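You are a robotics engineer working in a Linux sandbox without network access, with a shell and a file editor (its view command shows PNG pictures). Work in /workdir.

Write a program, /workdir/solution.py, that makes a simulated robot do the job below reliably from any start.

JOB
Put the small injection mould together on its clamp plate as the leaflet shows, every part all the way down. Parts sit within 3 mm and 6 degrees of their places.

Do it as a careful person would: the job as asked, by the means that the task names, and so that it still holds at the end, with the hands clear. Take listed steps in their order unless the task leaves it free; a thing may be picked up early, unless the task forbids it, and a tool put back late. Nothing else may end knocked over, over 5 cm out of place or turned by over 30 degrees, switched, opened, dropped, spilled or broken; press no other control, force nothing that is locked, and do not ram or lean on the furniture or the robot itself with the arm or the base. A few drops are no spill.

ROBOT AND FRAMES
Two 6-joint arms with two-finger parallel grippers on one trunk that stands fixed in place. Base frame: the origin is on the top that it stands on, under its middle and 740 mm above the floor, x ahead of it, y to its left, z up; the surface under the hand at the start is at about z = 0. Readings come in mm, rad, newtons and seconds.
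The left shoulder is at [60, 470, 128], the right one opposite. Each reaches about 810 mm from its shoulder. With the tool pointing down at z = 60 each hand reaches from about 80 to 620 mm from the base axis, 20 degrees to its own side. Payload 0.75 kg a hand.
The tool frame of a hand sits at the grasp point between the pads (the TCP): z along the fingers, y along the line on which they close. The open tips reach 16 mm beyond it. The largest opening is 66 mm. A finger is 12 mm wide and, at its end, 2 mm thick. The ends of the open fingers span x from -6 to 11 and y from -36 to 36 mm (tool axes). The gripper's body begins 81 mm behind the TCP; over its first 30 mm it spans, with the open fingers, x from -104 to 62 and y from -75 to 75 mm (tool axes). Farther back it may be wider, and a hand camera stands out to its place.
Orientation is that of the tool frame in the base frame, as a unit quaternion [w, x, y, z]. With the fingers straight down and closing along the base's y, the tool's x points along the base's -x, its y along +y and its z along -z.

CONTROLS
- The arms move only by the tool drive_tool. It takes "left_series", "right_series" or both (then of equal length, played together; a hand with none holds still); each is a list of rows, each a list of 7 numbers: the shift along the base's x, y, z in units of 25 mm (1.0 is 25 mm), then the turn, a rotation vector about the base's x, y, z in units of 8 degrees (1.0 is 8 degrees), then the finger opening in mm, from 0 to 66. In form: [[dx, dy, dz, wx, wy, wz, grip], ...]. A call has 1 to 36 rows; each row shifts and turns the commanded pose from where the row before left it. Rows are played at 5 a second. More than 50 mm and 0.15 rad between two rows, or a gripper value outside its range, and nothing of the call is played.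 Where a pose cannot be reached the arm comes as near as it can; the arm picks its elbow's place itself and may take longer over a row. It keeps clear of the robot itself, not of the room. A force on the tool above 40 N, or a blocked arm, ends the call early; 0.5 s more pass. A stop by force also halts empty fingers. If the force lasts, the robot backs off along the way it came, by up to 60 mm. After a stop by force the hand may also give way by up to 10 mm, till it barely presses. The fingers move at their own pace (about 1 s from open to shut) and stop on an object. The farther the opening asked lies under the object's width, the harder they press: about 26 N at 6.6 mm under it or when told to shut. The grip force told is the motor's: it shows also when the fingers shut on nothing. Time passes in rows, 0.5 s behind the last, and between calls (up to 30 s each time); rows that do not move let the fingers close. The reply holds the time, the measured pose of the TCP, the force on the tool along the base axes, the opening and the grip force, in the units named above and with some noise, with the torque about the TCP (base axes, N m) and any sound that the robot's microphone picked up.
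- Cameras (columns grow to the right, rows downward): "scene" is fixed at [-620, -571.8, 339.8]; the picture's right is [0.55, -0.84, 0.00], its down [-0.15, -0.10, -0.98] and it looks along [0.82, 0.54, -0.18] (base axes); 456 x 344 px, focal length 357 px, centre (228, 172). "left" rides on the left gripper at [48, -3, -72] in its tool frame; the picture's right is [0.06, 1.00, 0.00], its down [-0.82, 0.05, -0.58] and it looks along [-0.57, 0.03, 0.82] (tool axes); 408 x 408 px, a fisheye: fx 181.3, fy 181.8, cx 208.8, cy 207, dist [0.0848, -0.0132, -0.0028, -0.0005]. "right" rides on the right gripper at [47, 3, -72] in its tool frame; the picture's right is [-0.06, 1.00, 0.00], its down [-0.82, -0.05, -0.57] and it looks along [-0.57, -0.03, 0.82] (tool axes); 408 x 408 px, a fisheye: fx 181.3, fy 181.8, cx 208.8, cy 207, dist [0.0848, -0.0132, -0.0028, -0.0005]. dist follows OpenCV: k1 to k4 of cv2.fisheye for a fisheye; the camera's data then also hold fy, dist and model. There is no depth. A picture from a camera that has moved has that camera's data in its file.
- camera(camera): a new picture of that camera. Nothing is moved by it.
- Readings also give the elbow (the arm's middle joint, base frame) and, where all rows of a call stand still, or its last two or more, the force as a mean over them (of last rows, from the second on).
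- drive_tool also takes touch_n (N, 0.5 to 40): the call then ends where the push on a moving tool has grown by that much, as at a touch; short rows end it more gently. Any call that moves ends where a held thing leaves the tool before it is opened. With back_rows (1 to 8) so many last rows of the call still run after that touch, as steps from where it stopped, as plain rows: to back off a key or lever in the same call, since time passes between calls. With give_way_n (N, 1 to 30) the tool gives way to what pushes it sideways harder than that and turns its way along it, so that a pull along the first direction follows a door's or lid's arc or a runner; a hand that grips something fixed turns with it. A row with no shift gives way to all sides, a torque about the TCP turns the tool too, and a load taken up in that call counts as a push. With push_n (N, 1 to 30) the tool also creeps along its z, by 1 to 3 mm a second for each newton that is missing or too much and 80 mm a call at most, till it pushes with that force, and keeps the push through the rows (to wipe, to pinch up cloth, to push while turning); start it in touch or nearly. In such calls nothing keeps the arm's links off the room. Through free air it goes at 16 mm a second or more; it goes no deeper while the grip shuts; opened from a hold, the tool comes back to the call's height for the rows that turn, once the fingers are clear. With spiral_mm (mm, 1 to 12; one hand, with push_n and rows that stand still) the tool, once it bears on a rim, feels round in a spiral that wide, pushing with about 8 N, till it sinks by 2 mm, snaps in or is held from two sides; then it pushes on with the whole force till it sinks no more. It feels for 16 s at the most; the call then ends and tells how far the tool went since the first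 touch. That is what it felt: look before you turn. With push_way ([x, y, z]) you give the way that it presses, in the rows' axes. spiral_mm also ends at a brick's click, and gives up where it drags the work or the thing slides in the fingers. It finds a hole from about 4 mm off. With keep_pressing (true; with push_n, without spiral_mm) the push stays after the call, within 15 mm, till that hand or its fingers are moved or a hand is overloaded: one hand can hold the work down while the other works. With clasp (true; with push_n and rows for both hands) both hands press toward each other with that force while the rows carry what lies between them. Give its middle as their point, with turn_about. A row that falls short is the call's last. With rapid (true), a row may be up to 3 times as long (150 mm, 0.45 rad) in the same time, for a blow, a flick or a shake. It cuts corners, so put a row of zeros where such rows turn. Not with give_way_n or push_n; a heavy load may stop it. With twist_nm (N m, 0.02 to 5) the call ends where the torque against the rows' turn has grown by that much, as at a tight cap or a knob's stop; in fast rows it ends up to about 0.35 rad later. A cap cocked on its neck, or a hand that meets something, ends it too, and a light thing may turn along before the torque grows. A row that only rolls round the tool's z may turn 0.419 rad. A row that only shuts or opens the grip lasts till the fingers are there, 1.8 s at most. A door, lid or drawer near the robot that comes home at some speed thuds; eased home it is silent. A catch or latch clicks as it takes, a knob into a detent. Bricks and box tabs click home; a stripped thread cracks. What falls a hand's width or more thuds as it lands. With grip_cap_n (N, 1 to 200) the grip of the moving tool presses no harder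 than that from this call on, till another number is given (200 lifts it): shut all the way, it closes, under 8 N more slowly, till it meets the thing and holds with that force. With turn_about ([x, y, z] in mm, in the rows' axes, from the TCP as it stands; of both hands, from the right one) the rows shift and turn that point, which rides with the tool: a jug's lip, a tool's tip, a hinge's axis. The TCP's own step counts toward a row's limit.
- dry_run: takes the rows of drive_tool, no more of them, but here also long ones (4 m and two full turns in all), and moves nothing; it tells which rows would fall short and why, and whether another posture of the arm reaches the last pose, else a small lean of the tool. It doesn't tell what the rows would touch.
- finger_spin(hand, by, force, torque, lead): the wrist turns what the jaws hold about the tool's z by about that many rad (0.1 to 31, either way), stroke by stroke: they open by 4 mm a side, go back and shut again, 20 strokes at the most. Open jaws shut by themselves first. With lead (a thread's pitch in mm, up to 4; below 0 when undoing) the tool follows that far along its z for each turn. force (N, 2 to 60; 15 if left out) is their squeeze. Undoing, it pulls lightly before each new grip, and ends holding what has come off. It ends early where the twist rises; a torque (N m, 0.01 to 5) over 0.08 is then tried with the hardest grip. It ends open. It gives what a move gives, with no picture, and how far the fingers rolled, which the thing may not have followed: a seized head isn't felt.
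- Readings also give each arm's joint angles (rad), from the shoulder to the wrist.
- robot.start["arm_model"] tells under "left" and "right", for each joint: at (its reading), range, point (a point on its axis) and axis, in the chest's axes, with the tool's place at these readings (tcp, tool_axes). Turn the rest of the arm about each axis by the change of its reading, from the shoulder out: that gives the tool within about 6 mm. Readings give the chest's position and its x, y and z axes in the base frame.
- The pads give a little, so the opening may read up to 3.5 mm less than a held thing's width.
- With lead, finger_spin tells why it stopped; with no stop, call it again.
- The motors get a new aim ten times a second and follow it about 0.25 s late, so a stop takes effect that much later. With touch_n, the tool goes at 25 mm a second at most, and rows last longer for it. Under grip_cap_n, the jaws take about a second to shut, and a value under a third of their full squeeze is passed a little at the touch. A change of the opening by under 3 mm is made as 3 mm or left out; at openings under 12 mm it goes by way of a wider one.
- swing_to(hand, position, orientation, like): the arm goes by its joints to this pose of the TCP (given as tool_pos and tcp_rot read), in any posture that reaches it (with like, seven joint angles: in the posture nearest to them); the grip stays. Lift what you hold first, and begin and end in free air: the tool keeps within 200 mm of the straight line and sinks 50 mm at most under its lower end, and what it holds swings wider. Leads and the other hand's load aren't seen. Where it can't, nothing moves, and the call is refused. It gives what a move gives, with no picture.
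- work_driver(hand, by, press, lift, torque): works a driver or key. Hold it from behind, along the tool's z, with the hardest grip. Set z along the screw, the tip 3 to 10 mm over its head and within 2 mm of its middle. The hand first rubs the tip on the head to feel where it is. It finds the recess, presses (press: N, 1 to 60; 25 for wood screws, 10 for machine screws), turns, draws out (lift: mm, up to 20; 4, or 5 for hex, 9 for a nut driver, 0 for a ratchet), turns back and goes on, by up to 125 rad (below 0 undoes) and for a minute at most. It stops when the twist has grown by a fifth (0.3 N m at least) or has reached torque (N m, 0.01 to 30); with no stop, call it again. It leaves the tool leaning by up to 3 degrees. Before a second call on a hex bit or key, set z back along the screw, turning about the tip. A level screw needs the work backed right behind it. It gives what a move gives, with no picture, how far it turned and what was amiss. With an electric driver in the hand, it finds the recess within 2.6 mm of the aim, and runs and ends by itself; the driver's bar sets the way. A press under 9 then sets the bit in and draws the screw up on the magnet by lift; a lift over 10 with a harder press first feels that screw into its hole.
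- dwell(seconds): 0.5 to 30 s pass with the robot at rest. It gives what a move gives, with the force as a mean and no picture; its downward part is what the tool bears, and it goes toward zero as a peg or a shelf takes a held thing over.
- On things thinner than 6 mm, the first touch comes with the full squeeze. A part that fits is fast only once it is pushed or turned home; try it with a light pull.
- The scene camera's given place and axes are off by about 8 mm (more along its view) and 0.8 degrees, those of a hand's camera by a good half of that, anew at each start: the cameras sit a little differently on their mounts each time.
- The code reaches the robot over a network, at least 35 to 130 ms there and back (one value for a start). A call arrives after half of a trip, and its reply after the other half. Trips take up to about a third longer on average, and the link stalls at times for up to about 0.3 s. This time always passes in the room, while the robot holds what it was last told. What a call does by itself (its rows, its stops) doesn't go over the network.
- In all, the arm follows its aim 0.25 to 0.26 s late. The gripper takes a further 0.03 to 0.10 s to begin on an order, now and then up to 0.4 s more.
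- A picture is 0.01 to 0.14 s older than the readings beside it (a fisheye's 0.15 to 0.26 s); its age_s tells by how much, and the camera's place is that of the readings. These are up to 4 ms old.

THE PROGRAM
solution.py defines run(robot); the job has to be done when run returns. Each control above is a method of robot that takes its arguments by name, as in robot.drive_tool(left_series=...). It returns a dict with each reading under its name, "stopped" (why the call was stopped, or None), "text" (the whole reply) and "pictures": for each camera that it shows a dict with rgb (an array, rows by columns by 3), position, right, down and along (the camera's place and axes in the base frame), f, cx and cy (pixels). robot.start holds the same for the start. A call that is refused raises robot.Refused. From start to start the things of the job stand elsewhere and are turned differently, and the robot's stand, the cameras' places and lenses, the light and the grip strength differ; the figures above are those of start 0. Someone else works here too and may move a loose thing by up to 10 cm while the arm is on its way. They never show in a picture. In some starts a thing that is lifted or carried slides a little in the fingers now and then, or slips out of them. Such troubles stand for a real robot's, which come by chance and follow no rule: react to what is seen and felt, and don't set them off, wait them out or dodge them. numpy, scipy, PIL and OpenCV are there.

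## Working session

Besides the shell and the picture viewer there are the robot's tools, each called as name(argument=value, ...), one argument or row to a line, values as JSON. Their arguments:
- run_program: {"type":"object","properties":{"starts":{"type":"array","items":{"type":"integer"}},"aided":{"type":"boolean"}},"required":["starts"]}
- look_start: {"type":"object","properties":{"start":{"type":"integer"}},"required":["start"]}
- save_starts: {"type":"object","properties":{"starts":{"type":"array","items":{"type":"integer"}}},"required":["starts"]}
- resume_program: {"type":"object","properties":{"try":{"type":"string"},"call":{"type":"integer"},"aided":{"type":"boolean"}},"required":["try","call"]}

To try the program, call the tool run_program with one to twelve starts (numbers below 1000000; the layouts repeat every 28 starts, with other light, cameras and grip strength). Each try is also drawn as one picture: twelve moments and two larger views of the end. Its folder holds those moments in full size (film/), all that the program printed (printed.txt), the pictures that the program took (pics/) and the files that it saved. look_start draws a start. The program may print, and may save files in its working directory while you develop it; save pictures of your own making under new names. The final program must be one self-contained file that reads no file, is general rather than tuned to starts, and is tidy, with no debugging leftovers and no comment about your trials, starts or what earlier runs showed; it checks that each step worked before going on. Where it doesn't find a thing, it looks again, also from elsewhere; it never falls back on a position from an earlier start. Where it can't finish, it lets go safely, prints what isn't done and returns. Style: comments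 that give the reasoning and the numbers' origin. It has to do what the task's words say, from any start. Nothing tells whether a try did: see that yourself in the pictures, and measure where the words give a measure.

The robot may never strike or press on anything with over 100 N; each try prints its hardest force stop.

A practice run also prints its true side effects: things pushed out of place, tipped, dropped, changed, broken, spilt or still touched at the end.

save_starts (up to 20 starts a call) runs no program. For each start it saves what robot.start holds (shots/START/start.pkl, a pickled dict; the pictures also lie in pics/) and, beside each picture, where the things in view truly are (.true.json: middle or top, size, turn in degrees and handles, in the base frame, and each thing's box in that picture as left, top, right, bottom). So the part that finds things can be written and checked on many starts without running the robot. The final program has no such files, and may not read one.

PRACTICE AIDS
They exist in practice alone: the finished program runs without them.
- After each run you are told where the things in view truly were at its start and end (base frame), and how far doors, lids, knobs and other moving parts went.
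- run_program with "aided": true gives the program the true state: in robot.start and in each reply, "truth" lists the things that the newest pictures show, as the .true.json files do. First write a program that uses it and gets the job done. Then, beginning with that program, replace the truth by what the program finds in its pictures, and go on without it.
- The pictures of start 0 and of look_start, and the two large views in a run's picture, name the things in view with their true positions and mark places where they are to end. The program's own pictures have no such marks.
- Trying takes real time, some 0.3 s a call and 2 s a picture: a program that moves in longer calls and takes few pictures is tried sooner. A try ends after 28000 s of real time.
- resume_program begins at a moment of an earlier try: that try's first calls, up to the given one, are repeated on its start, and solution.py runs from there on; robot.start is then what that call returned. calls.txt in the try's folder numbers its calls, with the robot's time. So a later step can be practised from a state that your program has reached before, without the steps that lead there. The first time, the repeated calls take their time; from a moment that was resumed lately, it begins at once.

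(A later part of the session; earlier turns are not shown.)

```bash
cd /workdir && cat src/p0_head.py src/p2_model.py
```

```text
"""Put the small injection mould together on its clamp plate, as the leaflet shows.

The joint readings are degrees off and the holes have 0.4 mm of play, so all is done by sight.
The hand cameras find the parts by colour and shape and then follow their edges. One Kalman
filter holds the pose of every part together with the errors of both arms. Each part is looked
at before it is picked, measured again in the hand, lined up over its pins, lowered until it
sits, let go and looked at once more. One that stands high is pressed down; one that has been
moved, has slid or has fallen is sought and taken anew.

Units are mm, rad and N. Poses are 4 x 4 matrices; a twist is (shift, rotation vector).
"""
import contextlib
import itertools

import cv2
import numpy as np
from scipy.spatial.transform import Rotation


# ---------------------------------------------------------------------------------------------
# The things. Each frame lies in the middle of the underside, x along the mould's length.
# The sizes are measured from camera pictures of the parts.
# ---------------------------------------------------------------------------------------------

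class Shape:
    """A box and upright cylinders (x, y, radius, bottom, top), which hide what is behind them,
    and rims (x, y, radius, height): the circles that show as edges. Polished steel mirrors its
    surroundings and often shows no edge: so do all pins, and a round part below the height foot."""

    def __init__(self, name, colour, box=None, cylinders=(), rims=(), outline=None, foot=0):
        self.name, self.colour, self.box, self.foot, self.part = name, colour, box, foot, self
        self.cylinders, self.rims, self.rest = list(cylinders), list(rims), np.eye(4)
        self.round = box is None
        # Length, width and height of the silhouette that the colour search looks for.
        self.outline = outline or box
        self.height = max([box[2] if box else 0] + [c[4] for c in cylinders] + [r[3] for r in rims])
        self.radius = norm(self.outline[:2]) / 2 if box else self.outline[0] / 2

    def edges(self, eye, step):
        """Points on the edges as seen from eye, their directions, and whether each is a main
        edge, one that can be counted on."""
        pieces = []

        def line(a, b, main):
            a, b = np.array(a, float), np.array(b, float)
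            n = max(1, int(norm(b - a) / step))
            along = (np.arange(n)[:, None] + 0.5) / n
            pieces.append((a + (b - a) * along, np.tile((b - a) / norm(b - a), (n, 1)), [main] * n))

        if self.box:
            length, width, height = self.box
            corners = np.array([(1, 1), (-1, 1), (-1, -1), (1, -1)]) * (length / 2, width / 2)
            for a, b in zip(corners, np.roll(corners, 1, axis=0)):
                line((*a, 0), (*b, 0), True)
                line((*a, height), (*b, height), True)
                line((*a, 0), (*a, height), True)
        for x, y, r, bottom, top in self.cylinders:
            distance = np.hypot(eye[0] - x, eye[1] - y)
            for side in (-1, 1) if distance > 1.2 * r else ():
                a = np.arctan2(eye[1] - y, eye[0] - x) + side * np.arccos(r / distance)
                at = (x + r * np.cos(a), y + r * np.sin(a))
                line((*at, bottom), (*at, top), self.round and bottom >= self.foot)
        for x, y, r, z in self.rims:
            n = max(10, int(2 * np.pi * r / step))
            a = (np.arange(n) + 0.5) * 2 * np.pi / n
            pieces.append((np.c_[x + r * np.cos(a), y + r * np.sin(a), 0 * a + z],
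                           np.c_[-np.sin(a), np.cos(a), 0 * a],
                           [self.round and z >= self.foot] * n))
        return [np.concatenate(column) for column in zip(*pieces)]

    def hides(self, eye, points, grown):
        """Which points lie behind the shape, grown by so many mm, as seen from eye."""
        ray = points - eye
        ray[np.abs(ray) < 1e-9] = 1e-9
        spans = []
        if self.box:
            high = np.array(self.box) * (0.5, 0.5, 1) + grown
            a, b = (np.r_[-high[:2], -grown] - eye) / ray, (high - eye) / ray
            spans.append((np.minimum(a, b).max(1), np.maximum(a, b).min(1)))
        for x, y, r, bottom, top in self.cylinders:
            out = eye[:2] - (x, y)
            square, mixed = (ray[:, :2] ** 2).sum(1), ray[:, :2] @ out
            root = np.sqrt(np.maximum(mixed ** 2 - square * (out @ out - (r + grown) ** 2), 0))
            a, b = (bottom - grown - eye[2]) / ray[:, 2], (top + grown - eye[2]) / ray[:, 2]
            spans.append((np.maximum((-mixed - root) / square, np.minimum(a, b)),
                          np.minimum((-mixed + root) / square, np.maximum(a, b))))
        return np.any([(enter < leave) & (enter < 1) & (leave > 0) for enter, leave in spans], 0)

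    def distance(self, points):
        """How far points lie outside the shape, at least."""
        gaps = [np.maximum(norm(points[:, :2] - (x, y), axis=1) - r, points[:, 2] - top - 2)
                for x, y, r, _, top in self.cylinders]
        if self.box:
            gaps.append((np.abs(points) - np.array(self.box) * (0.5, 0.5, 1)).max(1))
        return np.min(gaps, axis=0)


class Mould:
    """The clamp plate with the parts that sit on it so far. To the cameras they are one thing,
    which is still known when a held plate hides most of it."""

    def __init__(self):
        self.name, self.round, self.radius, self.height = CLAMP.name, False, CLAMP.radius, OVER - 10
        self.part, self.parts = self, [(CLAMP, np.zeros(3))]

    def edges(self, eye, step):
        pieces = []
        for part, at in self.parts:
            points, directions, main = part.edges(eye - at, 1.3 * step)
            # Round parts have the most play on their seats.
            pieces.append((points + at, directions, main & (not part.round)))
        return [np.concatenate(column) for column in zip(*pieces)]

    def hides(self, eye, points, grown):
        return np.any([part.hides(eye - at, points - at, grown) for part, at in self.parts], axis=0)

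    def distance(self, points):
        return np.min([part.distance(points - at) for part, at in self.parts], axis=0)


class Tipped:
    """A part that has fallen over, taken as a thing of its own, to be gripped along its y.
    rest is the part's pose in it. Set down in the pose righted, it comes to lie a step nearer
    to upright. Lying round parts show their outline at the height of the axis, the foot."""

    def __init__(self, part, rest, outline, tips, righted=None, foot=0):
        self.part, self.rest, self.outline, self.foot, self.round = part, rest, outline, foot, False
        self.name, self.colour, self.box = part.name, part.colour, None
        self.height, self.radius, self.tips = outline[2], norm(outline[:2]) / 2, tips
        self.righted = inverse(rest) if righted is None else righted

    def edges(self, eye, step):
        points, directions, main = self.part.edges(apply(inverse(self.rest), eye), step)
        return apply(self.rest, points), directions @ self.rest[:3, :3].T, main | self.part.round

    def hides(self, eye, points, grown):
        upright = inverse(self.rest)
        return self.part.hides(apply(upright, eye), apply(upright, points), grown)

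    def distance(self, points):
        return self.part.distance(apply(inverse(self.rest), points))


def pair(x, y, *rest):
    return [(x, y, *rest), (-x, -y, *rest)]


DOWELS = pair(0, 17) + pair(62, 19) + pair(62, -19)
CLAMP = Shape("clamp plate", "grey", (190, 84, 16),
              pair(62, 0, 5, 16, 102.5) + [(x, y, 3, 16, 23) for x, y in DOWELS],
              pair(62, 0, 3, 107) + [(x, y, 2, 24) for x, y in DOWELS])
EJECTOR = Shape("ejector pin plate", "red", (94, 52, 14),
                pair(20, 0, 2.5, 14, 77) + pair(38, 0, 3.5, 14, 62.5),
                pair(0, 17, 3.4, 14) + pair(20, 0, 1.6, 78) + pair(38, 0, 2.3, 64))
SPRING = Shape("return spring", "blue", None, [(0, 0, 7.7, 0, 30)],
               [(0, 0, 7.7, 0), (0, 0, 7.7, 30), (0, 0, 4.9, 30)], (15.4, 15.4, 30))
SPACER = Shape("spacer block", "black", (24, 56, 44), (), [(0, 0, 5.4, 44)] + pair(0, 19, 3.4, 44))
CORE = Shape("core plate", "grey", (150, 56, 20), (),
             pair(62, 0, 5.35, 20) + pair(38, 0, 4.3, 20) + pair(20, 0, 11, 20)
             + pair(62, 0, 5.35, 0) + pair(38, 0, 4.3, 0) + pair(20, 0, 3, 0))
INSERT = Shape("core insert", "copper", None, [(0, 0, 10.5, 0, 10), (0, 0, 6.5, 10, 23.5)],
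               [(0, 0, 10.5, 0), (0, 0, 10.5, 10), (0, 0, 6.2, 24), (0, 0, 2.9, 24)], (21, 21, 12))
CAVITY = Shape("cavity plate", "yellow", (150, 56, 22), (),
               pair(62, 0, 5.35, 22) + [(0, 0, 6, 22), (0, 0, 6, 0)]
               + pair(62, 0, 5.35, 0) + pair(20, 0, 8, 0))
BUSH = Shape("sprue bush", "grey", None, [(0, 0, 5.5, 0, 21.5), (0, 0, 13, 21.5, 35)],
             [(0, 0, 13, 21.5), (0, 0, 12.2, 36), (0, 0, 7.3, 36)], (26, 26, 36), foot=34)
RING = Shape("locating ring", "black", None, [(0, 0, 26, 0, 11)],
             [(0, 0, 26, 0), (0, 0, 26, 11), (0, 0, 13.4, 11)], (52, 52, 11))
BLOCK = Shape("parts block", "white", (124, 40, 26))
# Where the springs and the bush stand in the parts block's pockets.
POCKETS = {SPRING: [shift(-42, 0, 16), shift(-4, 0, 16)], BUSH: [shift(38, 0, 12)]}

# Where a part is gripped: its width there, and how far over its underside the fingertips stay.
GRIPS = {EJECTOR: (52, 5), SPRING: (15.4, 17), SPACER: (56, 26), CORE: (56, 5), INSERT: (13, 14),
         CAVITY: (56, 6), BUSH: (26, 25.5), RING: (52, 3.5)}
LYING, ON_EDGE = turn(90 * DEG * Y), turn(-90 * DEG * X)


def tipped_plate(plate):
    """A plate on its long edge, on its end and, unless pins prevent that, on its face. It is
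    turned about the line on which the fingers close, so each way up leads over its end."""
    length, width, height = plate.box
    yield Tipped(plate, pose(ON_EDGE, (0, -height / 2, width / 2)), (length, height, width),
                 width / 2 - 6, pose(LYING, Z * length / 2))
    yield Tipped(plate, pose(LYING, (-height / 2, 0, length / 2)), (height, width, length),
                 length / 2 - 6)
    if not plate.cylinders:
        yield Tipped(plate, pose(LYING @ LYING, Z * height), plate.box,
                     5, pose(LYING.T, Z * length / 2))


# How fallen parts lie, as far as they can be righted.
TIPPED = [Tipped(SPRING, pose(LYING, (-15, 0, 7.7)), (30, 15.4, 12), 2.5, foot=4),
          Tipped(SPACER, pose(LYING, (-22, 0, 12)), (44, 56, 24), 8),
          Tipped(SPACER, pose(LYING @ turn(90 * DEG * Z), (-22, 0, 28)), (44, 24, 56), 30),
          Tipped(INSERT, pose(LYING, (-12, 0, 10.5)), (24, 21, 14), 4, foot=7),
          *tipped_plate(EJECTOR), *tipped_plate(CORE), *tipped_plate(CAVITY)]
POSTURES = {part: [part] + [shape for shape in TIPPED if shape.part is part] for part in GRIPS}
GRIPS.update({shape: (shape.outline[1], shape.tips) for shape in TIPPED})
# Where the fingertips press a part down: their opening, clear of pins and holes, and the height.
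TOPS = {EJECTOR: (0, 14), SPRING: (10, 30), SPACER: (22, 44), CORE: (0, 20), INSERT: (16.5, 10),
        CAVITY: (22, 22), BUSH: (0, 36), RING: (36, 11)}
# The leaflet's steps: the part, the x and z of its underside on the clamp plate, and the height
# at which it meets the first pin or hole that guides it.
STEPS = [(EJECTOR, 0, 16, 24), (SPRING, 38, 30, 80), (SPRING, -38, 30, 80),
         (SPACER, 62, 16, 107), (SPACER, -62, 16, 107), (CORE, 0, 60, 107),
         (INSERT, 20, 70, 94), (INSERT, -20, 70, 94), (CAVITY, 0, 80, 107),
         (BUSH, 0, 80.5, 102), (RING, 0, 102, 116)]
OVER = 128.0  # the height of a part's underside when it is brought over the pillars

OPEN = 66.0
PAD = np.array([3.5, 0, 12.0])  # the middle of the pads' last 8 mm, in tool axes

# A finger's edges as the hand camera sees them, in tool axes with y counted outward from half
# the opening: the end, the inner edge and the outer one.
FINGER_END = (8.8, -0.1, 16.2), (-0.6, -0.1, 16.1)
FINGER_INNER = (-0.6, -0.1, 16.1), (-23, 6, -45)
FINGER_OUTER = (8.8, 3, 16.2), (16.8, 21, -25)


def width_in(shape, grip):
    """How wide a part is between the fingers; grip is either's pose in the other's frame."""
    return GRIPS[shape][0] if shape.round or abs(grip[1, 1]) > 0.7 else shape.outline[0]


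def on_finger(points, gap, side):
    return (np.array(points, float) + Y * gap / 2) * (1, side, 1)


class Fingers:
    """The empty fingers, followed like a part: they tell how the camera sits on the hand."""
    name, round, radius = "fingers", False, 60

    def __init__(self, gap):
        points, directions, inward = [], [], []
        for line, n, into in (FINGER_END, 8, Y), (FINGER_INNER, 30, Y), (FINGER_OUTER, 24, -X):
            for side in -1, 1:
                a, b = on_finger(line, gap, side)
                points.append(a + (b - a) * (np.arange(n)[:, None] + 0.75) / (n + 0.5))
                directions += [(b - a) / norm(b - a)] * n
                inward += [into * (1, side, 1)] * n
        self.points, self.directions, self.inward = map(np.vstack, (points, directions, inward))

    def edges(self, eye, step):
        return self.points, self.directions, np.ones(len(self.points), bool)

    def guesses(self, picture, mount):
        """For each of several depths of the camera, the pose that best has the dark fingers
        inside these edges and something lighter outside."""
        light = cv2.GaussianBlur(np.log(picture.rgb.mean(2) + 8), (0, 0), 1.0)
        steps = np.arange(-14, 14.1, 1.0)
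        for depth in range(-18, 19, 3):
            moves = grid(steps, steps, [depth])
            beside = [apply(inverse(mount), self.points + k * self.inward) for k in (1.2, -1.2)]
            inside, outside = (picture.at(light, picture.project(points - moves[:, None]))
                               for points in beside)
            contrast = np.clip(outside - inside, -0.1, 0.4).mean(1)
            yield inverse(mount @ shift(*moves[contrast.argmax()]))
```

```bash
cd /workdir && cat src/p5_arm.py && cat rs.sh mk.sh ed.py
```

```text
# ---------------------------------------------------------------------------------------------
# Moving an arm
# ---------------------------------------------------------------------------------------------

class Failed(Exception):
    """A step did not work out."""


# The joints' ranges from the arm model, less a margin; the elbow stays 0.3 rad off straight.
LOWEST = np.array([-2.9, -1.72, 0.5, -2.8, 0.35, -2.9])
HIGHEST = np.array([2.9, 1.15, 3.0, 2.8, 2.13, 2.9])
WAIST, SHOULDER, ELBOW, WRIST = 0, 1, 2, 4
HEAVY = np.isin(range(6), (SHOULDER, ELBOW))
TOUCH = 20  # N: friction that turns about changes the force's reading by up to 16 N
GIVE = np.array([0, 1 / 265e3, 1 / 227e3, 0, 0, 0])  # rad for each N mm, measured by pressing


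class Arm(Hand):
    """Moves by joints, since friction acts joint by joint: each trails its aim by a lag that
    depends on the way it turns, and stands still while the aim lies between the two lags."""

    def __init__(self, robot, world, name):
        self.robot, self.name = robot, name
        self.read(robot.start)
        super().__init__(world, name, self.q, camera_pose(robot.start["pictures"][name]))
        self.aim, self.synced, self.stopped, self.grip = self.q.copy(), False, None, OPEN
        # The lags as measured, with no overhang; they are relearned as the arm moves.
        self.lag = np.array([[-3, 0, -3, -3, -3, -3], [3, 12, 13, 3, 5, 3]]) / 1000

    def read(self, reply):
        side = -SIDE[self.name]
        q = np.delete(reply[self.name + "_joint angles"], 2) * (side, 1, 1, side, 1, side)
        # The angles are rounded to 1 mrad, the tool's place to 0.1 mm: both together are finer.
        tool, twists = forward(self.name, q)
        rows = (adjoint(shift(*-tool[:3, 3])) @ twists)[:3]
        miss = reply[self.name + "_tool_pos"] - tool[:3, 3]
        self.q = q + rows.T @ np.linalg.solve(rows @ rows.T + 170 ** 2 * np.eye(3), miss)
        self.gap = reply[self.name + "_finger_gap"]

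    def lags(self, q):
        """Reading less aim for each joint, as it turns up and as it turns down. The shoulder's
        two grow by 6 and 33 mrad for each 300 mm that the arm's weight hangs out."""
        overhang = UPPER_ARM * np.sin(q[1] + CRANK) + 0.6 * FOREARM * np.sin(q[1] + q[2])
        return self.lag + np.outer([0.006, 0.033], np.eye(6)[SHOULDER]) * overhang / 300

    def reaches(self, tool, margin=0.0):
        """The readings for this pose of the tool, or None if the joints can't get there."""
        q = self.joints_for(tool)
        within = q is not None and np.all((q > LOWEST + margin) & (q < HIGHEST - margin))
        return q if within else None

    def play(self, aims, **options):
        """One row for each aim and one at rest. Returns whether all were played in full."""
        steps = [self.aim]
        for aim in aims:
            # A jump across the lags can make a row longer than its 50 mm or 0.15 rad.
            a, b = forward(self.name, steps[-1])[0], forward(self.name, aim)[0]
            n = max(norm(b[:3, 3] - a[:3, 3]) / 46, norm(rotvec(a[:3, :3].T @ b[:3, :3])) / 0.14)
            steps.extend(np.linspace(steps[-1], aim, int(n) + 2)[1:])
        tools = [forward(self.name, q)[0] for q in steps + steps[-1:]]
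        rows = [[*(b - a)[:3, 3] / 25, *rotvec(b[:3, :3] @ a[:3, :3].T) / (8 * DEG), self.grip]
                for a, b in zip(tools, tools[1:])]
        for series in np.array_split(rows, (len(rows) + 35) // 36):
            try:
                reply = self.robot.drive_tool(**{self.name + "_series": series.tolist()}, **options)
            except self.robot.Refused as refusal:
                self.aim, self.synced = self.q.copy(), False
                raise Failed("a move was refused") from refusal
            self.read(reply)
            self.stopped = reply["stopped"]
            if self.stopped or "out of reach" in reply["text"] or "short" in reply["text"]:
                self.aim, self.synced = self.q.copy(), False  # the robot now aims about where it is
                self.sync()
                self.check_load()
                return False
        self.aim = steps[-1].copy()
        self.check_load()
        return True

    def check_load(self):
        """Fingers that have closed well under a held part's width have lost it."""
        body = self.load()
        if body and self.gap < width_in(body.shape, body.local) - 7:
            body.drop(body.pose())
            raise Failed(f"the {body.shape.name} has slipped from the fingers")

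    def sync(self):
        """Rows count from the robot's own aim, which is not told; a swing sets it outright."""
        aim, side = self.q - self.lags(self.q).mean(0), -SIDE[self.name]
        tool = forward(self.name, aim)[0]
        try:
            self.read(self.robot.swing_to(
                hand=self.name, position=tool[:3, 3].tolist(),
                like=np.insert(aim * (side, 1, 1, side, 1, side), 2, 0).tolist(),
                orientation=np.roll(Rotation.from_matrix(tool[:3, :3]).as_quat(), 1).tolist()))
        except self.robot.Refused:
            return
        self.aim, self.synced = aim, True

    def move(self, path, pace=30.0, touch=False):
        """Follow joint waypoints at so many mm a row, easing in and out, with the lags added.
        With touch, something may be in the way. Returns whether it got through."""
        path = np.vstack([self.q, path])
        tools = [forward(self.name, q)[0] for q in path]
        # A turn of 0.1 rad counts as 30 mm, which keeps both within a row's limits.
        lengths = [max(norm(b[:3, 3] - a[:3, 3]), 300 * np.abs(q - p).max(),
                       300 * norm(rotvec(a[:3, :3].T @ b[:3, :3]))) + 1e-6
                   for a, b, p, q in zip(tools, tools[1:], path, path[1:])]
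        ends = np.r_[0, np.cumsum(lengths)]
        n = int(ends[-1] / pace) + 3
        speed = np.minimum(1, np.minimum(np.arange(n) + 0.5, n - 0.5 - np.arange(n)) / 2.5)
        along = np.r_[0, np.cumsum(speed)] / speed.sum() * ends[-1]
        points = np.array([np.interp(along, ends, column) for column in path.T]).T
        aims, lag, way = [], self.resting_lag(), np.zeros(6)
        for point, ahead in zip(points[1:], [*points[4:], *points[-1:].repeat(3, axis=0)]):
            # A joint takes up its slack only for a way that is worth it.
            step = ahead - points[len(aims)]
            way = np.where(np.abs(step) > 0.003, np.sign(step), way)
            lag = np.select([way > 0, way < 0], self.lags(point), lag)
            aims.append(point - lag)
        if touch:
            return self.play(aims, touch_n=TOUCH)
        if not self.play(aims):
            return False
        if self.synced:
            # A load shifts both lags alike; the rest is friction, on the side that was tried.
            way *= np.abs(points[-1] - points[0]) > 0.008
            surprise = np.select([way > 0, way < 0], self.q - self.aim - self.lags(self.q), 0)
            self.lag += surprise * (0.25 + 0.25 * np.array([way > 0, way < 0]))
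        return True

    def resting_lag(self):
        """For a joint that is to stand: well inside its two lags, where nothing shakes it loose."""
        low, high = self.lags(self.q)
        inset, lag = np.minimum((high - low) / 2, 0.008), self.q - self.aim
        return np.clip(lag, low + inset, high - inset)

    def nudge(self, change):
        """Turn waist and wrist by small angles. A joint that sticks breaks loose by a jump of
        several mrad, but shaken with a fading swing it lands within 1 or 2 mrad."""
        shaken, before = change != 0, self.q
        aim = self.q + change - np.where(shaken, self.lag.mean(0), self.resting_lag())
        swing = np.array([8, 0, 0, 15, 22, 15]) / 1000 * shaken  # several times each joint's lag
        if self.play([aim + swing * k for k in (1.2, -1.1, 0.9, -0.75, 0.6, -0.45, 0.3, -0.15, 0)]):
            self.lag += 0.6 * shaken * (self.q - self.aim - self.lag.mean(0))
            # A heavy joint that crept was not resting between its lags: they lie that way.
            self.lag += 1.2 * HEAVY * (self.q - before)

    def line(self, tool, start=None):
        """Waypoints on the straight line to a pose, as far as it lies within reach."""
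        start = self.pose() if start is None else start
        twist = to_twist(inverse(start) @ tool)
        path = []
        for part in np.linspace(0, 1, int(norm(twist[:3]) / 10) + 2)[1:]:
            q = self.reaches(start @ from_twist(twist * part), -0.04)
            if q is not None:
                path.append(q)
        if not path:
            raise Failed("a pose is out of reach")
        return path

        self.grip = float(np.clip(opening, 0, OPEN))
        self.play([self.aim])

    def press(self, stages, enough=np.inf):
        """Press straight down. Each stage has a force, and a radius in mm by which waist and wrist
        circle meanwhile; it lasts for as long as the hand gets any deeper, up to a depth that is
        enough. Shoulder and elbow are wound up like springs by the torque that the force takes. A
        mere shift of the aim would let them give way, and so tilt the hand and drag it sideways."""
        start, depth = self.pose(), 0.0
        radius = norm((start[:3, 3] - shoulder_of(self.name))[:2])
        for force, sway in stages:
            angles = np.arange(14 if sway else 1) * np.pi / 4
            circle = sway * (np.outer(np.cos(angles), np.eye(6)[WAIST]) / radius
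                             + np.outer(np.sin(angles), np.eye(6)[WRIST]) / HAND)
            circle[-3:] *= np.linspace(0.75, 0.25, len(circle[-3:]))[:, None]
            for _ in range(4):
                if depth > enough:
                    break
                q = self.joints_for(shift(z=-depth) @ start)
                aim = (q - self.rates(shift(*PAD)) * GIVE * force
                       - np.where(HEAVY, self.lags(q)[0], self.lags(q).mean(0)))
                self.play([*np.linspace(self.aim, aim, 5)[1:], *(aim + circle), aim])
                before, depth = depth, start[2, 3] - self.pose()[2, 3]
                note("   press", force, sway, depth)
                if depth < before + 0.6:
                    break
        self.sync()

    def look(self):
        """Take a picture. Returns the bodies that it confirms."""
        reply = self.robot.camera(camera=self.name)
        return self.world.see(self, reply["pictures"][self.name], self.gap)

    def correction(self, carried, goal, lever, still=(ELBOW,)):
        """How to bring a frame that rides on the tool to a goal while some joints stay still:
        the change of the joints, how high the frame is over the goal, and the miss sideways
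        that is left if the shoulder alone turns."""
        tool, twists = forward(self.name, self.q + self.offset())
        now = tool @ carried
        # A tilt of 3 degrees is given for 1 mm; a turn counts by the lever of the outermost hole.
        weights = np.array([1, 1, 1, 20, 20, lever])
        rows = weights[:, None] * (adjoint(inverse(now)) @ twists)
        miss = weights * to_twist(inverse(now) @ goal)
        left = miss - rows[:, SHOULDER] * miss[2] / rows[2, SHOULDER]
        rows[:, still] = 0
        change = np.linalg.solve(rows.T @ rows + np.eye(6), rows.T @ miss)
        return change, -miss[2], norm(left[[0, 1, 5]])

    def rates(self, carried):
        """How fast a frame that rides on the tool rises with each joint."""
        tool, twists = forward(self.name, self.q + self.offset())
        return (adjoint(shift(*-(tool @ carried)[:3, 3])) @ twists)[2]

    def sunk(self, carried, depth):
        """The path that lowers a frame on the tool by turning the shoulder alone."""
        return [self.q - np.eye(6)[SHOULDER] * depth / self.rates(carried)[SHOULDER]]

    def line_up(self, carried, goal, lever, tolerance):
        """Stop about 6 mm over a goal, where a turn of the shoulder alone leads to it. Shoulder
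        and elbow land up to 4 mm off, so the last is done by waist and wrist."""
        tool = goal @ inverse(carried)
        q = self.reaches(tool, -0.04)
        if q is None:
            raise Failed("a pose is out of reach")
        radius = norm((goal[:3, 3] - shoulder_of(self.name))[:2])
        q[SHOULDER] -= 7 / radius
        for _ in range(5):
            change, height, miss = self.correction(carried, goal, lever)
            lean = norm(rotvec(self.pose(self.q + change)[:3, :3].T @ tool[:3, :3]))
            if miss > 8 or lean > 1.0 * DEG or height > 20:
                self.move(self.line(self.pose(q)), 10)
            elif not 2.5 < height < 13:
                self.move(self.sunk(carried, height - 7), 4)
            else:
                break
            if self.stopped:
                raise Failed("the hand has met something")
        for attempt in range(6):
            # The waist's long lever makes it coarse: it is left alone once it is near.
            near = attempt and abs(self.correction(carried, goal, lever)[0][WAIST]) * radius < 1.5
            still = (WAIST, ELBOW) if near else (ELBOW,)
            change, _, miss = self.correction(carried, goal, lever, still)
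            change[SHOULDER] = 0
            if miss < tolerance and np.abs(change[3:5]).max() < 0.014:
                break
            effect = np.abs(change) * (radius, 0, 0, HAND, HAND, max(lever, 20))
            self.nudge(change * (effect > tolerance / 3))

#!/bin/bash
# rs.sh run call [nsteps]: build a solution.py that resumes from a snapshot
cd /workdir; ./mk.sh; cat >> solution.py <<F

def _run(robot):
    job = resumed(robot, '$1', $2)
    k = len(job.world.mould.shape.parts) - 1
    try:
        for step in STEPS[k:k + ${3:-11}]: job.fit_part(*step)
    except Failed as f: print('Not done', f)
    for arm in list(job.busy): job.withdraw(arm)
F
#!/bin/bash
cd /workdir
if [ "$1" = final ]; then cat src/p[0-9]*.py | grep -v '^ *note(' > solution.py; else cat src/p[0-9]*.py devtail.py > solution.py; fi
python3 -c "import solution"
def sub(p,*pairs):
    p='/workdir/src/'+p if '/' not in p else p
    s=open(p).read()
    for a,b in pairs:
        assert s.count(a)==1,(p,a,s.count(a))
        s=s.replace(a,b)
    open(p,'w').write(s)
def between(p,a,b,new):
    p='/workdir/src/'+p
    s=open(p).read();i=s.index(a);k=s.index(b,i) if b else len(s)
    open(p,'w').write(s[:i]+new+s[k:])
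```

```bash
cd /workdir && cat src/p3_vision.py
```

```text
# ---------------------------------------------------------------------------------------------
# Pictures
# ---------------------------------------------------------------------------------------------

STEEP = 0.69  # things are measured only within 46 degrees of straight down (its cosine)


def ramp(value, zero, one):
    return np.clip((value - zero) / (one - zero), 0, 1)


def camera_pose(data):
    u, _, v = np.linalg.svd(np.array([data["right"], data["down"], data["along"]]).T)
    return pose(u @ v, data["position"])


class Picture:
    """One picture of a hand's fisheye camera."""
    LENS = 208  # px from the centre to the rim of the lens's circle, less its blurred edge

    def __init__(self, data):
        self.rgb = data["rgb"].astype(np.float32)
        self.focal = np.array([data["f"], data["fy"]])
        self.centre = np.array([data["cx"], data["cy"]])
        self.distortion = np.r_[np.array(data["dist"])[::-1], 1]
        rows, columns = np.indices(self.rgb.shape[:2])
        self.lens = np.hypot(columns - self.centre[0], rows - self.centre[1]) < self.LENS
        self.lens[:3] = self.lens[-3:] = self.lens[:, :3] = self.lens[:, -3:] = False
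        self.free = self.lens
        self.colours = None

    def project(self, points):
        off_axis = np.hypot(points[..., 0], points[..., 1]) + 1e-9
        angle = np.arctan2(off_axis, points[..., 2])
        bent = angle * np.polyval(self.distortion, np.minimum(angle ** 2, 2.5))
        return points[..., :2] * (bent / off_axis)[..., None] * self.focal + self.centre

    def rays(self, pixels):
        m = (pixels - self.centre) / self.focal
        angle = bent = norm(m, axis=1) + 1e-9
        for _ in range(6):
            angle = bent / np.polyval(self.distortion, angle ** 2)
        return np.c_[m * (np.sin(angle) / bent)[:, None], np.cos(angle)]

    @staticmethod
    def at(image, pixels):
        """The image's values at these pixels; its border stands for all that lies outside."""
        k = np.clip(np.rint(pixels).astype(int), 0, np.array(image.shape[1::-1]) - 1)
        return image[k[..., 1], k[..., 0]]

    def mask_fingers(self, mount, gap):
        """Leave out what the fingers cover: all between their edges and the picture's rim."""
        cover = np.zeros(self.lens.shape, np.uint8)
        corners = [(-30, 7, -70), *FINGER_INNER[::-1], *FINGER_OUTER, (24, 22, -40), (24, 70, -40),
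                   (40, 70, -80), (20, 15, -90)]
        chain = np.vstack([np.linspace(a, b, 8) for a, b in zip(corners, corners[1:])])
        for side in -1, 1:
            pixels = self.project(apply(inverse(mount), on_finger(chain, gap, side)))
            cv2.fillPoly(cover, [np.rint(pixels).astype(np.int32)], 1)
        self.free = self.lens & (cv2.dilate(cover, np.ones((7, 7), np.uint8)) == 0)

    def classify(self, table):
        """How much each pixel looks like each colour, from 0 to 1. Colours are taken as log
        ratios to the table's, which cancels the camera's gain and cast. The bounds lie between
        the ratios that the parts' faces have in pictures, lit and in shade."""
        r, g, b = np.moveaxis(np.log(cv2.GaussianBlur(self.rgb, (0, 0), 0.8) + 8) - table, 2, 0)
        warm, green = r - b, g - (r + b) / 2
        neutral = ramp(warm, 0.15, 0.28) * ramp(warm, 0.85, 0.65)
        self.colours = {
            "table": ramp(np.abs(warm), 0.26, 0.14) * ramp(g, -0.95, -0.7),
            "grey": neutral * ramp(g, -1.35, -1.1),
            "white": neutral * ramp(g, -0.25, 0.0),
            "black": ramp(g, -0.65, -0.95) * ramp(np.abs(warm - 0.25), 0.5, 0.3),
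            "blue": ramp(warm, -0.2, -0.4),
            "red": ramp(warm, 0.7, 1.0) * ramp(green, -0.25, -0.4),
            "yellow": ramp(warm, 0.8, 1.1) * ramp(green, 0.05, 0.2),
            "copper": ramp(warm, 0.5, 0.75) * ramp(np.abs(green + 0.08), 0.3, 0.18)}

    def table_colour(self, camera):
        """The log colour of the table, which fills most of the ground between the arms."""
        ground = grid(range(40, 240, 5), range(-380, 380, 5), [0])
        pixels = self.project(apply(inverse(camera), ground))
        logs = np.log(self.at(self.rgb, pixels)[self.at(self.free, pixels)] + 8)
        bluish = logs[:, 2] - logs[:, 0]
        return np.median(logs[np.abs(bluish - np.percentile(bluish, 70)) < 0.06], axis=0)

    def patch(self, colour, camera, height):
        """The points at this height that show the colour, as far as they are seen from above."""
        pixels = np.argwhere((self.colours[colour] > 0.5) & self.free)[:, ::-1]
        rays = self.rays(pixels) @ camera[:3, :3].T
        rays = rays[rays[:, 2] < -STEEP]
        return camera[:3, 3] + rays * (height - camera[2, 3]) / rays[:, 2:]

    def find_edges(self, pixels, normals, reach):
        """The strongest edge within reach of each pixel, nearer ones preferred: how far along
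        the normal it lies, its strength, and whether the picture gets lighter across it."""
        steps = np.arange(-reach - 1, reach + 1.25, 0.5)
        profile = 0
        for aside in -1, 0, 1:
            middle = pixels + aside * normals[:, ::-1] * (-1, 1)
            m = (middle[:, None] + steps[:, None] * normals[:, None]).astype(np.float32)
            profile = profile + cv2.remap(self.rgb, m[..., 0], m[..., 1], cv2.INTER_CUBIC) / 3
        change, steps = profile[:, 2:] - profile[:, :-2], steps[1:-1]
        slope = norm(change, axis=2)
        peak = (slope[:, 1:-1] >= slope[:, 2:]) & (slope[:, 1:-1] > slope[:, :-2])
        score = (slope * np.exp(-0.85 * (steps / reach) ** 2))[:, 1:-1] * peak
        i, k = np.arange(len(pixels)), score.argmax(1) + 1
        before, top, after = slope[i, k - 1], slope[i, k], slope[i, k + 1]
        vertex = 0.25 * (before - after) / np.minimum(before - 2 * top + after, -1e-6)
        found = peak[i, k - 1]
        return (steps[k] + vertex) * found, top * found, np.sign(change[i, k].sum(1))


def search(picture, camera, shape, floor=0.0):
    """Where the shape may stand upright at that height: (score, pose), the best first.
    A place scores by the shape's colour inside its silhouette and the table's around it."""
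    length, width, height = shape.outline
    colour, eye = picture.colours[shape.colour], camera[:3, 3]
    if shape.round:
        a = np.arange(16) * np.pi / 8
        normals = np.c_[np.cos(a), np.sin(a)]
        border = normals * length / 2
        hollow = shape.part in (RING, BUSH)
        inner = np.vstack([border * k for k in ((0.65, 0.85) if hollow else (0.4, 0.75))])
    else:
        u, v = np.linspace(-0.42, 0.42, 7) * length, np.linspace(-0.38, 0.38, 5) * width
        border = np.array([(x, s * width / 2) for s in (-1, 1) for x in u]
                          + [(s * length / 2, y) for s in (-1, 1) for y in v])
        normals = np.repeat([(0, -1), (0, 1), (-1, 0), (1, 0)], (7, 7, 5, 5), axis=0)
        inner = grid(u, v)

    def score(places, margin):
        c, s = np.cos(places[:, 2:]), np.sin(places[:, 2:])

        def turned(p):
            return np.stack([c * p[:, 0] - s * p[:, 1], s * p[:, 0] + c * p[:, 1]], -1)

        def mean(image, xy, z):
            points = np.dstack([xy, floor + z + 0 * xy[..., 0]])
            pixels = picture.project(apply(inverse(camera), points))
            seen = picture.at(picture.free, pixels)
            # What can't be seen counts a little against a place.
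            return (picture.at(image, pixels) * seen).sum(1) / (seen.sum(1) + 0.3 * (~seen).sum(1))

        middle, out = places[:, None, :2], turned(normals)
        edge = middle + turned(border)
        # The silhouette runs along the foot of the sides that face the camera, else along the top.
        level = np.where(((eye[:2] - edge) * out).sum(2) > 0, shape.foot, height)
        inside = (mean(colour, middle + turned(inner), height)
                  + mean(colour, edge - margin * out, level)) / 2
        around = mean((picture.colours["table"] + 1 - colour) / 2, edge + (margin + 1) * out, level)
        return inside * around ** 2

    seeds = picture.patch(shape.colour, camera, floor + height)[:, :2]
    if shape is RING:
        seeds = np.vstack([seeds + (20, 0), seeds - (0, 20)])  # its middle is 20 mm off its wall
    cell = min(12, width / 4, length / 4)
    seeds = np.unique(np.rint(seeds / cell), axis=0) * cell
    seeds = seeds[on_table(seeds)]
    yaws = [0.0] if shape.round else np.arange(18) * 10 * DEG
    places = np.array([(x, y, yaw) for x, y in seeds for yaw in yaws]).reshape(-1, 3)
    if not len(places):
        return []
    scores = np.concatenate([score(p, 0.7 * cell)
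                             for p in np.array_split(places, len(places) // 2000 + 1)])
    moves = grid((0, -1, 1), (0, -1, 1), (0, -1, 1)[:len(yaws)])
    found = []
    while len(found) < 4 and scores.max() > 0.1:
        best = places[scores.argmax()]
        scores[norm(places[:, :2] - best[:2], axis=1) < 0.75 * min(length, width)] = 0
        for size in 0.7, 0.5, 0.35, 0.25, 0.15, 0.1:
            near = best + moves * size * (cell, cell, 10 * DEG)
            weights = np.exp(40 * score(near, max(2, size * cell)))
            best = weights @ near / weights.sum()
        found.append((score(best[None], 3)[0], flat(*best, floor)))
    return sorted(found, key=lambda f: -f[0])


def overlap(picture, shape, place):
    """How well the silhouette of a shape, at this place in the camera's frame, and the patch of
    its colour there cover each other: what they have in common over what either has."""
    eye = inverse(place)[:3, 3]
    outline = np.rint(picture.project(apply(place, shape.edges(eye, 3.0)[0]))).astype(np.int32)
    around = cv2.fillConvexPoly(np.zeros(picture.free.shape, np.uint8), cv2.convexHull(outline), 1)
    around = picture.free & (cv2.dilate(around, np.ones((11, 11), np.uint8)) > 0)
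    rays = picture.rays(np.argwhere(around)[:, ::-1]) @ place[:3, :3]
    inside = shape.hides(eye, eye + 999 * rays, 0)
    colour = picture.colours[shape.colour][around]
    return np.minimum(inside, colour).sum() / (np.maximum(inside, colour).sum() + 1)


def by_silhouette(picture, camera, shape, place):
    """A place from the search, turned and moved until the shape covers its colour best."""
    steps = grid(*[(0, -1, 1)] * 3) * (1, 1, 4 * DEG)
    for moves in grid([0], [0], np.arange(12) * 30 * DEG), 4 * steps, 2 * steps, steps:
        place = max((place @ flat(*move) for move in moves),
                    key=lambda there: overlap(picture, shape, inverse(camera) @ there))
    return place


def on_table(xy):
    """Within an arm's reach of the middle, and off the post and the arms' feet."""
    feet = norm(np.c_[xy[:, 0] - 60, np.abs(xy[:, 1]) - 470], axis=1)
    return ((xy[:, 0] > -220) & (xy[:, 0] < 480) & (np.abs(xy[:, 1]) < 560)
            & (norm(xy, axis=1) > 50) & (feet > 85))


def in_view(picture, shape, place, others):
    """The edge points that nothing hides of a shape at this place in the camera's frame: the
    points, their pixels and normals in the picture, whether they belong to the main body, and
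    which share they are of what would show with nothing in the way."""
    eye = inverse(place)[:3, 3]
    points, directions, main = shape.edges(eye, min(max(1.0, norm(eye) / 70), shape.radius / 4))
    ahead = apply(place, points)
    pixels = picture.project(ahead)
    along = picture.project(ahead + 0.1 * directions @ place[:3, :3].T) - pixels
    length = norm(along, axis=1) + 1e-9
    normals = along[:, ::-1] * (-1, 1) / length[:, None]
    # An edge that points at the camera has no usable direction.
    front = length > 0.025 * picture.focal[0] / norm(ahead, axis=1)
    if isinstance(shape, Fingers):
        keep = front & picture.at(picture.lens, pixels)
        return points[keep], pixels[keep], normals[keep], main[keep], keep.mean()
    front &= ~shape.hides(eye, points, -0.15)
    keep = front & picture.at(picture.free, pixels)
    for other, camera, grown in others:
        keep &= ~other.hides(camera[:3, 3], apply(camera, ahead), grown)
    share = (keep & main).sum() / max(1, (front & main).sum())
    points, pixels, normals, main = points[keep], pixels[keep], normals[keep], main[keep]
    # Blur merges edges that run within 3.5 px of each other: only a silhouette counts there.
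    apart = pixels[None] - pixels[:, None]
    across = np.abs((apart * normals[:, None]).sum(2))
    crowded = ((across > 0.2) & (across < 3.5) & (np.abs(normals @ normals.T) > 0.9)
               & ((apart ** 2).sum(2) - across ** 2 < 2.0) & (main[None] >= main[:, None]))
    beside = [shape.hides(eye, eye + 999 * picture.rays(pixels + s * normals) @ place[:3, :3], 0)
              for s in (-0.5, 0.5)]
    keep = ~crowded.any(1) | (beside[0] != beside[1])
    return points[keep], pixels[keep], normals[keep], main[keep], share


class Fit:
    """A shape's pose in the camera's frame, drawn onto the picture's edges from a first guess.

    info, pull: the Gauss-Newton terms of the edges alone, for a twist of the fitted pose.
    seen: how many edge points lie in view, share: which part of the outline that is.
    matched: the part of them that has an edge, support: the same for the main edges, in the
    direction of motion where it is least.
    """

    def __init__(self, picture, shape, guess, expected, covariance, others, reaches):
        self.pose, self.seen, self.share, self.matched, self.support = guess, 0, 0.0, 0.0, 0.0
        # Blur makes dark areas a fraction of a pixel smaller; that is the seventh unknown.
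        prior = np.zeros((7, 7))
        prior[:6, :6], prior[6, 6] = np.linalg.inv(covariance), 1 / 0.25 ** 2
        for reach in reaches:
            points, pixels, normals, main, self.share = in_view(picture, shape, self.pose, others)
            self.seen = len(points)
            if self.seen < 12:
                return
            offset, strength, lighter = picture.find_edges(pixels, normals, reach)
            ahead = apply(self.pose, points)
            moved = [picture.project(ahead + 0.01 * axis) for axis in self.pose[:3, :3].T]
            slide = np.stack([((m - pixels) * normals).sum(1) / 0.01 for m in moved], axis=1)
            rows = np.c_[slide, np.cross(points, slide), lighter]
            # Edges scatter by 0.3 px, and neighbours err alike: one in eight is independent.
            clear = ramp(strength, 4, 14) * np.where(main, 1, 0.5) / 8 / 0.3 ** 2
            astray, step = np.r_[to_twist(inverse(expected) @ self.pose), 0], np.zeros(7)
            for scale in reach / np.array([2, 3, 4, 4]):
                weight = clear / (1 + ((offset - rows @ step) / scale) ** 2) ** 2
                info, pull = rows.T @ (rows * weight[:, None]), rows.T @ (weight * offset)
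                step = np.linalg.solve(info + prior, pull - prior @ astray)
            self.pose = self.pose @ from_twist(step[:6])
        blur = info[:6, 6] / (info[6, 6] + prior[6, 6])
        self.info = info[:6, :6] - np.outer(blur, info[6, :6])
        self.pull = pull[:6] - blur * pull[6] - self.info @ step[:6]
        hit = (np.abs(offset - rows @ step) < 0.9) & (strength > 6)
        self.matched = hit.mean()
        planar = rows[:, [0, 1] if shape.round else [0, 1, 5]] * np.where(main, 1, 0.4)[:, None]
        whole = planar.T @ planar
        whole += 0.01 * np.diag(np.diag(whole) + 1e-6)
        self.support = np.linalg.eigvals(
            np.linalg.solve(whole, planar[hit].T @ planar[hit])).real.min()
```

```bash
cd /workdir && cat devtail.py sm.py dr.py; ls runs 2>/dev/null | tail -15; ls
```

```text
# ---- development harness ----
import pickle, traceback, time
np.set_printoptions(precision=2, suppress=True, linewidth=200)
LOG = []
def note(*a):
    t = ' '.join(f'{x:.2f}' if isinstance(x, float) else str(x) for x in a)
    LOG.append(('note', t))
class Spy:
    def __init__(s, r): s.r = r; s.start = r.start; s.Refused = r.Refused; s.n = 0; LOG.append(('start', dict(r.start)))
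    def __getattr__(s, k):
        def f(**kw):
            try: r = getattr(s.r, k)(**kw); s.n += 1
            except s.r.Refused as e: note('REFUSED', s.n, k, e); raise
            LOG.append(('call', k, kw, dict(r), s.n))
            odd = [x for x in r['text'].split('\n') if not x.startswith(('time_s', 'left_', 'right_', 'chest', 'left joints allow', 'right joints allow', 'stops so far'))]
            if k != 'camera' and (odd or r['stopped']) and 'changed by as much as was asked' not in str(r['stopped']): note('ODD', s.n, r['stopped'], odd)
            return r
        return f
def _wrap(cls, name, fn):
    old = getattr(cls, name)
    def new(self, *a, **k):
        out = old(self, *a, **k); fn(self, out, *a, **k); return out
    setattr(cls, name, new)
FITS = {}
_wrap(World, 'fit_widely', lambda w, f, hand, pic, body, *a, **k: FITS.__setitem__(body, f))
def _look(arm, seen):
    w = arm.world; cam = arm.camera.pose()
    n = [e for e in LOG if e[0] == 'call'][-1][4]
    LOG.append(('state', n, arm.name, cam, arm.camera.local.copy(), arm.gap, [(b.shape.name, b.pose() @ getattr(b.shape, 'rest', np.eye(4)) if b.known() else None, b.lost, b in seen) for b in w.bodies], arm.errors.copy(), len(w.mould.shape.parts)))
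    note('  look', n, arm.name[0], ' '.join(f"{b.shape.name[:2]+b.shape.name.split()[-1][:2]}{'' if b in seen else '?'}:{f.support:.2f}/{f.surprise:.1f}" for b, f in FITS.items() if f.seen >= (16 if f.share > .25 else 70) and b.shape is not None and b.shape.name != 'fingers'))
    FITS.clear()
    for b in w.bodies:
        if b.parent is arm: note('    held', b.local[:3, 3], rotvec(b.local[:3, :3] @ b.held0[:3, :3].T) / DEG, 'gap', arm.gap)
_wrap(Arm, 'look', _look)
_wrap(Body, 'put', lambda b, o, local, *a: setattr(b, 'held0', local))
_wrap(Arm, 'move', lambda arm, o, path, *a, **k: LOG.append(('move', arm.name, np.array(path)[-1], arm.q.copy(), arm.aim.copy(), arm.lag.copy(), a)))
_wrap(Job, 'plan', lambda j, p, shape, seat: note('PLAN', shape.name, seat[0, 3], p[0].name, 'RELAY' if p[4] is not None else '', 'pitch', float(np.arccos(-p[2][2, 2]) / DEG), 'at', p[1].pose()[:3, 3], 'posture', TIPPED.index(p[1].shape) if p[1].shape in TIPPED else -1, 'to', p[4] if p[4] is None else (p[4][:3, 3], round(float(tilt_of(p[4]) / DEG))), 'clamp', j.world.mould.pose()[:2, 3]))
import io
globals().update({f'_T{i}': t for i, t in enumerate(TIPPED)})
def _names(): return {id(v): k for k, v in globals().items() if isinstance(v, (Shape, Tipped, type)) and getattr(v, '__module__', __name__) == Shape.__module__}
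def snap(job, why):
    names = _names()
    class P(pickle.Pickler):
        def persistent_id(s, o):
            if id(o) in names: return names[id(o)]
            if isinstance(o, Spy): return '_robot'
            if isinstance(o, Picture): return '_picture'
    f = io.BytesIO(); P(f, 4).dump(job)
    LOG.append(('snap', job.arms[0].robot.n, why, f.getvalue()))
def unsnap(data, robot, picture):
    class U(pickle.Unpickler):
        def persistent_load(s, k): return robot if k == '_robot' else picture if k == '_picture' else globals()[k]
    return U(io.BytesIO(data)).load()
def _before(cls, name):
    old = getattr(cls, name)
    def new(self, *a, **k): snap(self, name); return old(self, *a, **k)
    setattr(cls, name, new)
_before(Job, 'plan'); _before(Job, 'empty_hands')
def resumed(robot, runname, call):
    L = pickle.load(open(f'/workdir/runs/{runname}/log.pkl', 'rb'))
    e = [e for e in L if e[0] == 'snap' and e[1] == call][0]
    pic = [e[3]['pictures'] for e in L if e[0] == 'call' and e[1] == 'camera'][-1]
    job = unsnap(e[3], robot, Picture(list(pic.values())[0])); robot.n = call
    return job
_run = run
def run(robot):
    try: _run(Spy(robot))
    except Exception: note(traceback.format_exc()); print(traceback.format_exc()[-600:])
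    finally:
        pickle.dump(LOG, open('log.pkl', 'wb'))
        open('notes.txt', 'w').write('\n'.join(e[1] for e in LOG if e[0] == 'note') + '\n')
"""one line per placed part"""
import sys,re,glob
for pat in sys.argv[1:]:
  for run in sorted(glob.glob(f'runs/{pat}*')):
    print('==',run[5:]);line=''
    for l in (open(run+'/notes.txt') if glob.glob(run+'/notes.txt') else []):
        l=l.rstrip();w=l.split()
        if not w or l.startswith('  '): continue
        num=lambda s:[float(x) for x in re.findall(r'-?\d+\.?\d*',s)]
        if w[0]=='PLAN':
            if line: print(line)
            m=re.match(r'PLAN (\w+) (\w+).*? (-?\d+)\.00 (\w+) (RELAY)? ?pitch (\d+)',l);line=f'{m[1][:4]}{m[2][:2]} {m[4][0]}{m[6]}{m[5] or ""}'
        elif w[0]=='pick': v=num(l);line+=f' pk({v[0]:.0f},{v[1]:.0f},{v[2]:.0f})'
        elif w[0]=='vantage': v=num(l);line+=f' V{100*v[0]:.0f}'+(f'[{v[1]:.0f},{v[2]:.0f}]' if abs(v[1])+abs(v[2])>4 else '')
        elif w[0]=='miss': v=num(l);line+=f' m{v[0]:.1f}/{v[1]:.0f}'
        elif w[0]=='engaged': line+=f' e{"" if w[1]=="True" else "T"}{float(w[2]):.0f}'
        elif w[0]=='lowered': line+=f' l{"T" if w[1]=="True" else ""}{float(w[2]):.1f}'
        elif w[0]=="pressed": line+=f" p{float(w[1]):.1f}"
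        elif w[0]=='verify': v=num(l);line+=f' v({v[0]:.1f},{v[1]:.1f},{v[2]:.1f};{max(abs(v[3]),abs(v[4])):.1f};{100*v[6]:.0f})'
        elif w[0]=='ODD': line+=' !'+w[1]+('F' if 'passed its limit' in l else 'SLIP' if 'left the tool' in l else l[8:150])
        else: line+=' | '+l[:170]
    print(line)
"""story of the recoveries"""
import sys,re,glob,pickle,numpy as np
for run in sorted(sum([glob.glob(f'runs/{p}*') for p in sys.argv[1:]],[])):
    print('==',run);L=pickle.load(open(run+'/log.pkl','rb'));word='';n=0;last=None;pend=False;looks=0
    for e in L:
        if e[0]=='call':
            n=e[4]
            if e[1]=='camera':
                looks+=1
                if pend:
                    ts=[(list(map(int,t['centre'])),t['tilt']) for t in e[3].get('truth',[]) if word in t['name'] and 'brass' not in t['name']]
                    if ts: print('      truth',*ts);pend=False
        if e[0]!='note': continue
        t=e[1];w=t.split()
        if t.startswith('PLAN'):
            word=' '.join(w[1:3]);t=re.sub(r'\.\d+','',t.split('clamp [')[0]).replace('array','').replace('to None','').replace('RELAY ','');t=re.sub(' +',' ',t)
            if 'posture -1' not in t or 'to (' in t or looks>1: print(n,f'[{looks} looks]',t[5:],cost)
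            pend=pend or 'to (' in t and False;looks=0
        elif t.startswith('cost'): cost='c%.0f'%float(w[1])
        elif t.startswith('DROP'): print(n,re.sub(r'\.\d+','',t));pend=True;looks=0
        elif t.startswith(('FAILED','ODD','REFUSED')) and 'slipped' not in t: print(n,'  ',t[:150]);looks=0
        elif t.startswith(('pick','verify')): looks=-1 if t[0]=='p' else 0
032_start239
032_start240
033_start240
034_start1016
034_start1023
034_start1024
034_start1025
034_start1027
034_start1029
034_start1032
034_start1033
034_start225
034_start226
034_start227
034_start228
an1.py
an10.py
an11.py
an12.py
an13.py
an14.py
an15.py
an16.py
an17.py
an18.py
an19.py
an2.py
an3.py
an4.py
an5.py
an6.py
an7.py
an8.py
an9.py
cal.pkl
calls.py
devtail.py
dr.py
dropx.py
dropy.py
dv.py
e2.py
e3.py
e4.py
e5.py
e6.py
e7.py
e8.py
e9.py
ed.py
explib.py
kin.py
lay.py
mk.sh
mv.py
mv2.py
mv3.py
ob.py
obs.pkl
ov.py
pics
rawlib.py
rp.py
rs.sh
runs
shots
sm.py
solution.py
src
src_ctx4
src_ctx6
src_ctx7
start0
t1.py
t10.py
t11.py
t12.py
t13.py
t14.py
t15.py
t2.py
t3.py
t4.py
t5.py
t6.py
t7.py
t8.py
t9.py
tipx.py
tool_list.py
trk.py
v
vl.py
vw.py
```

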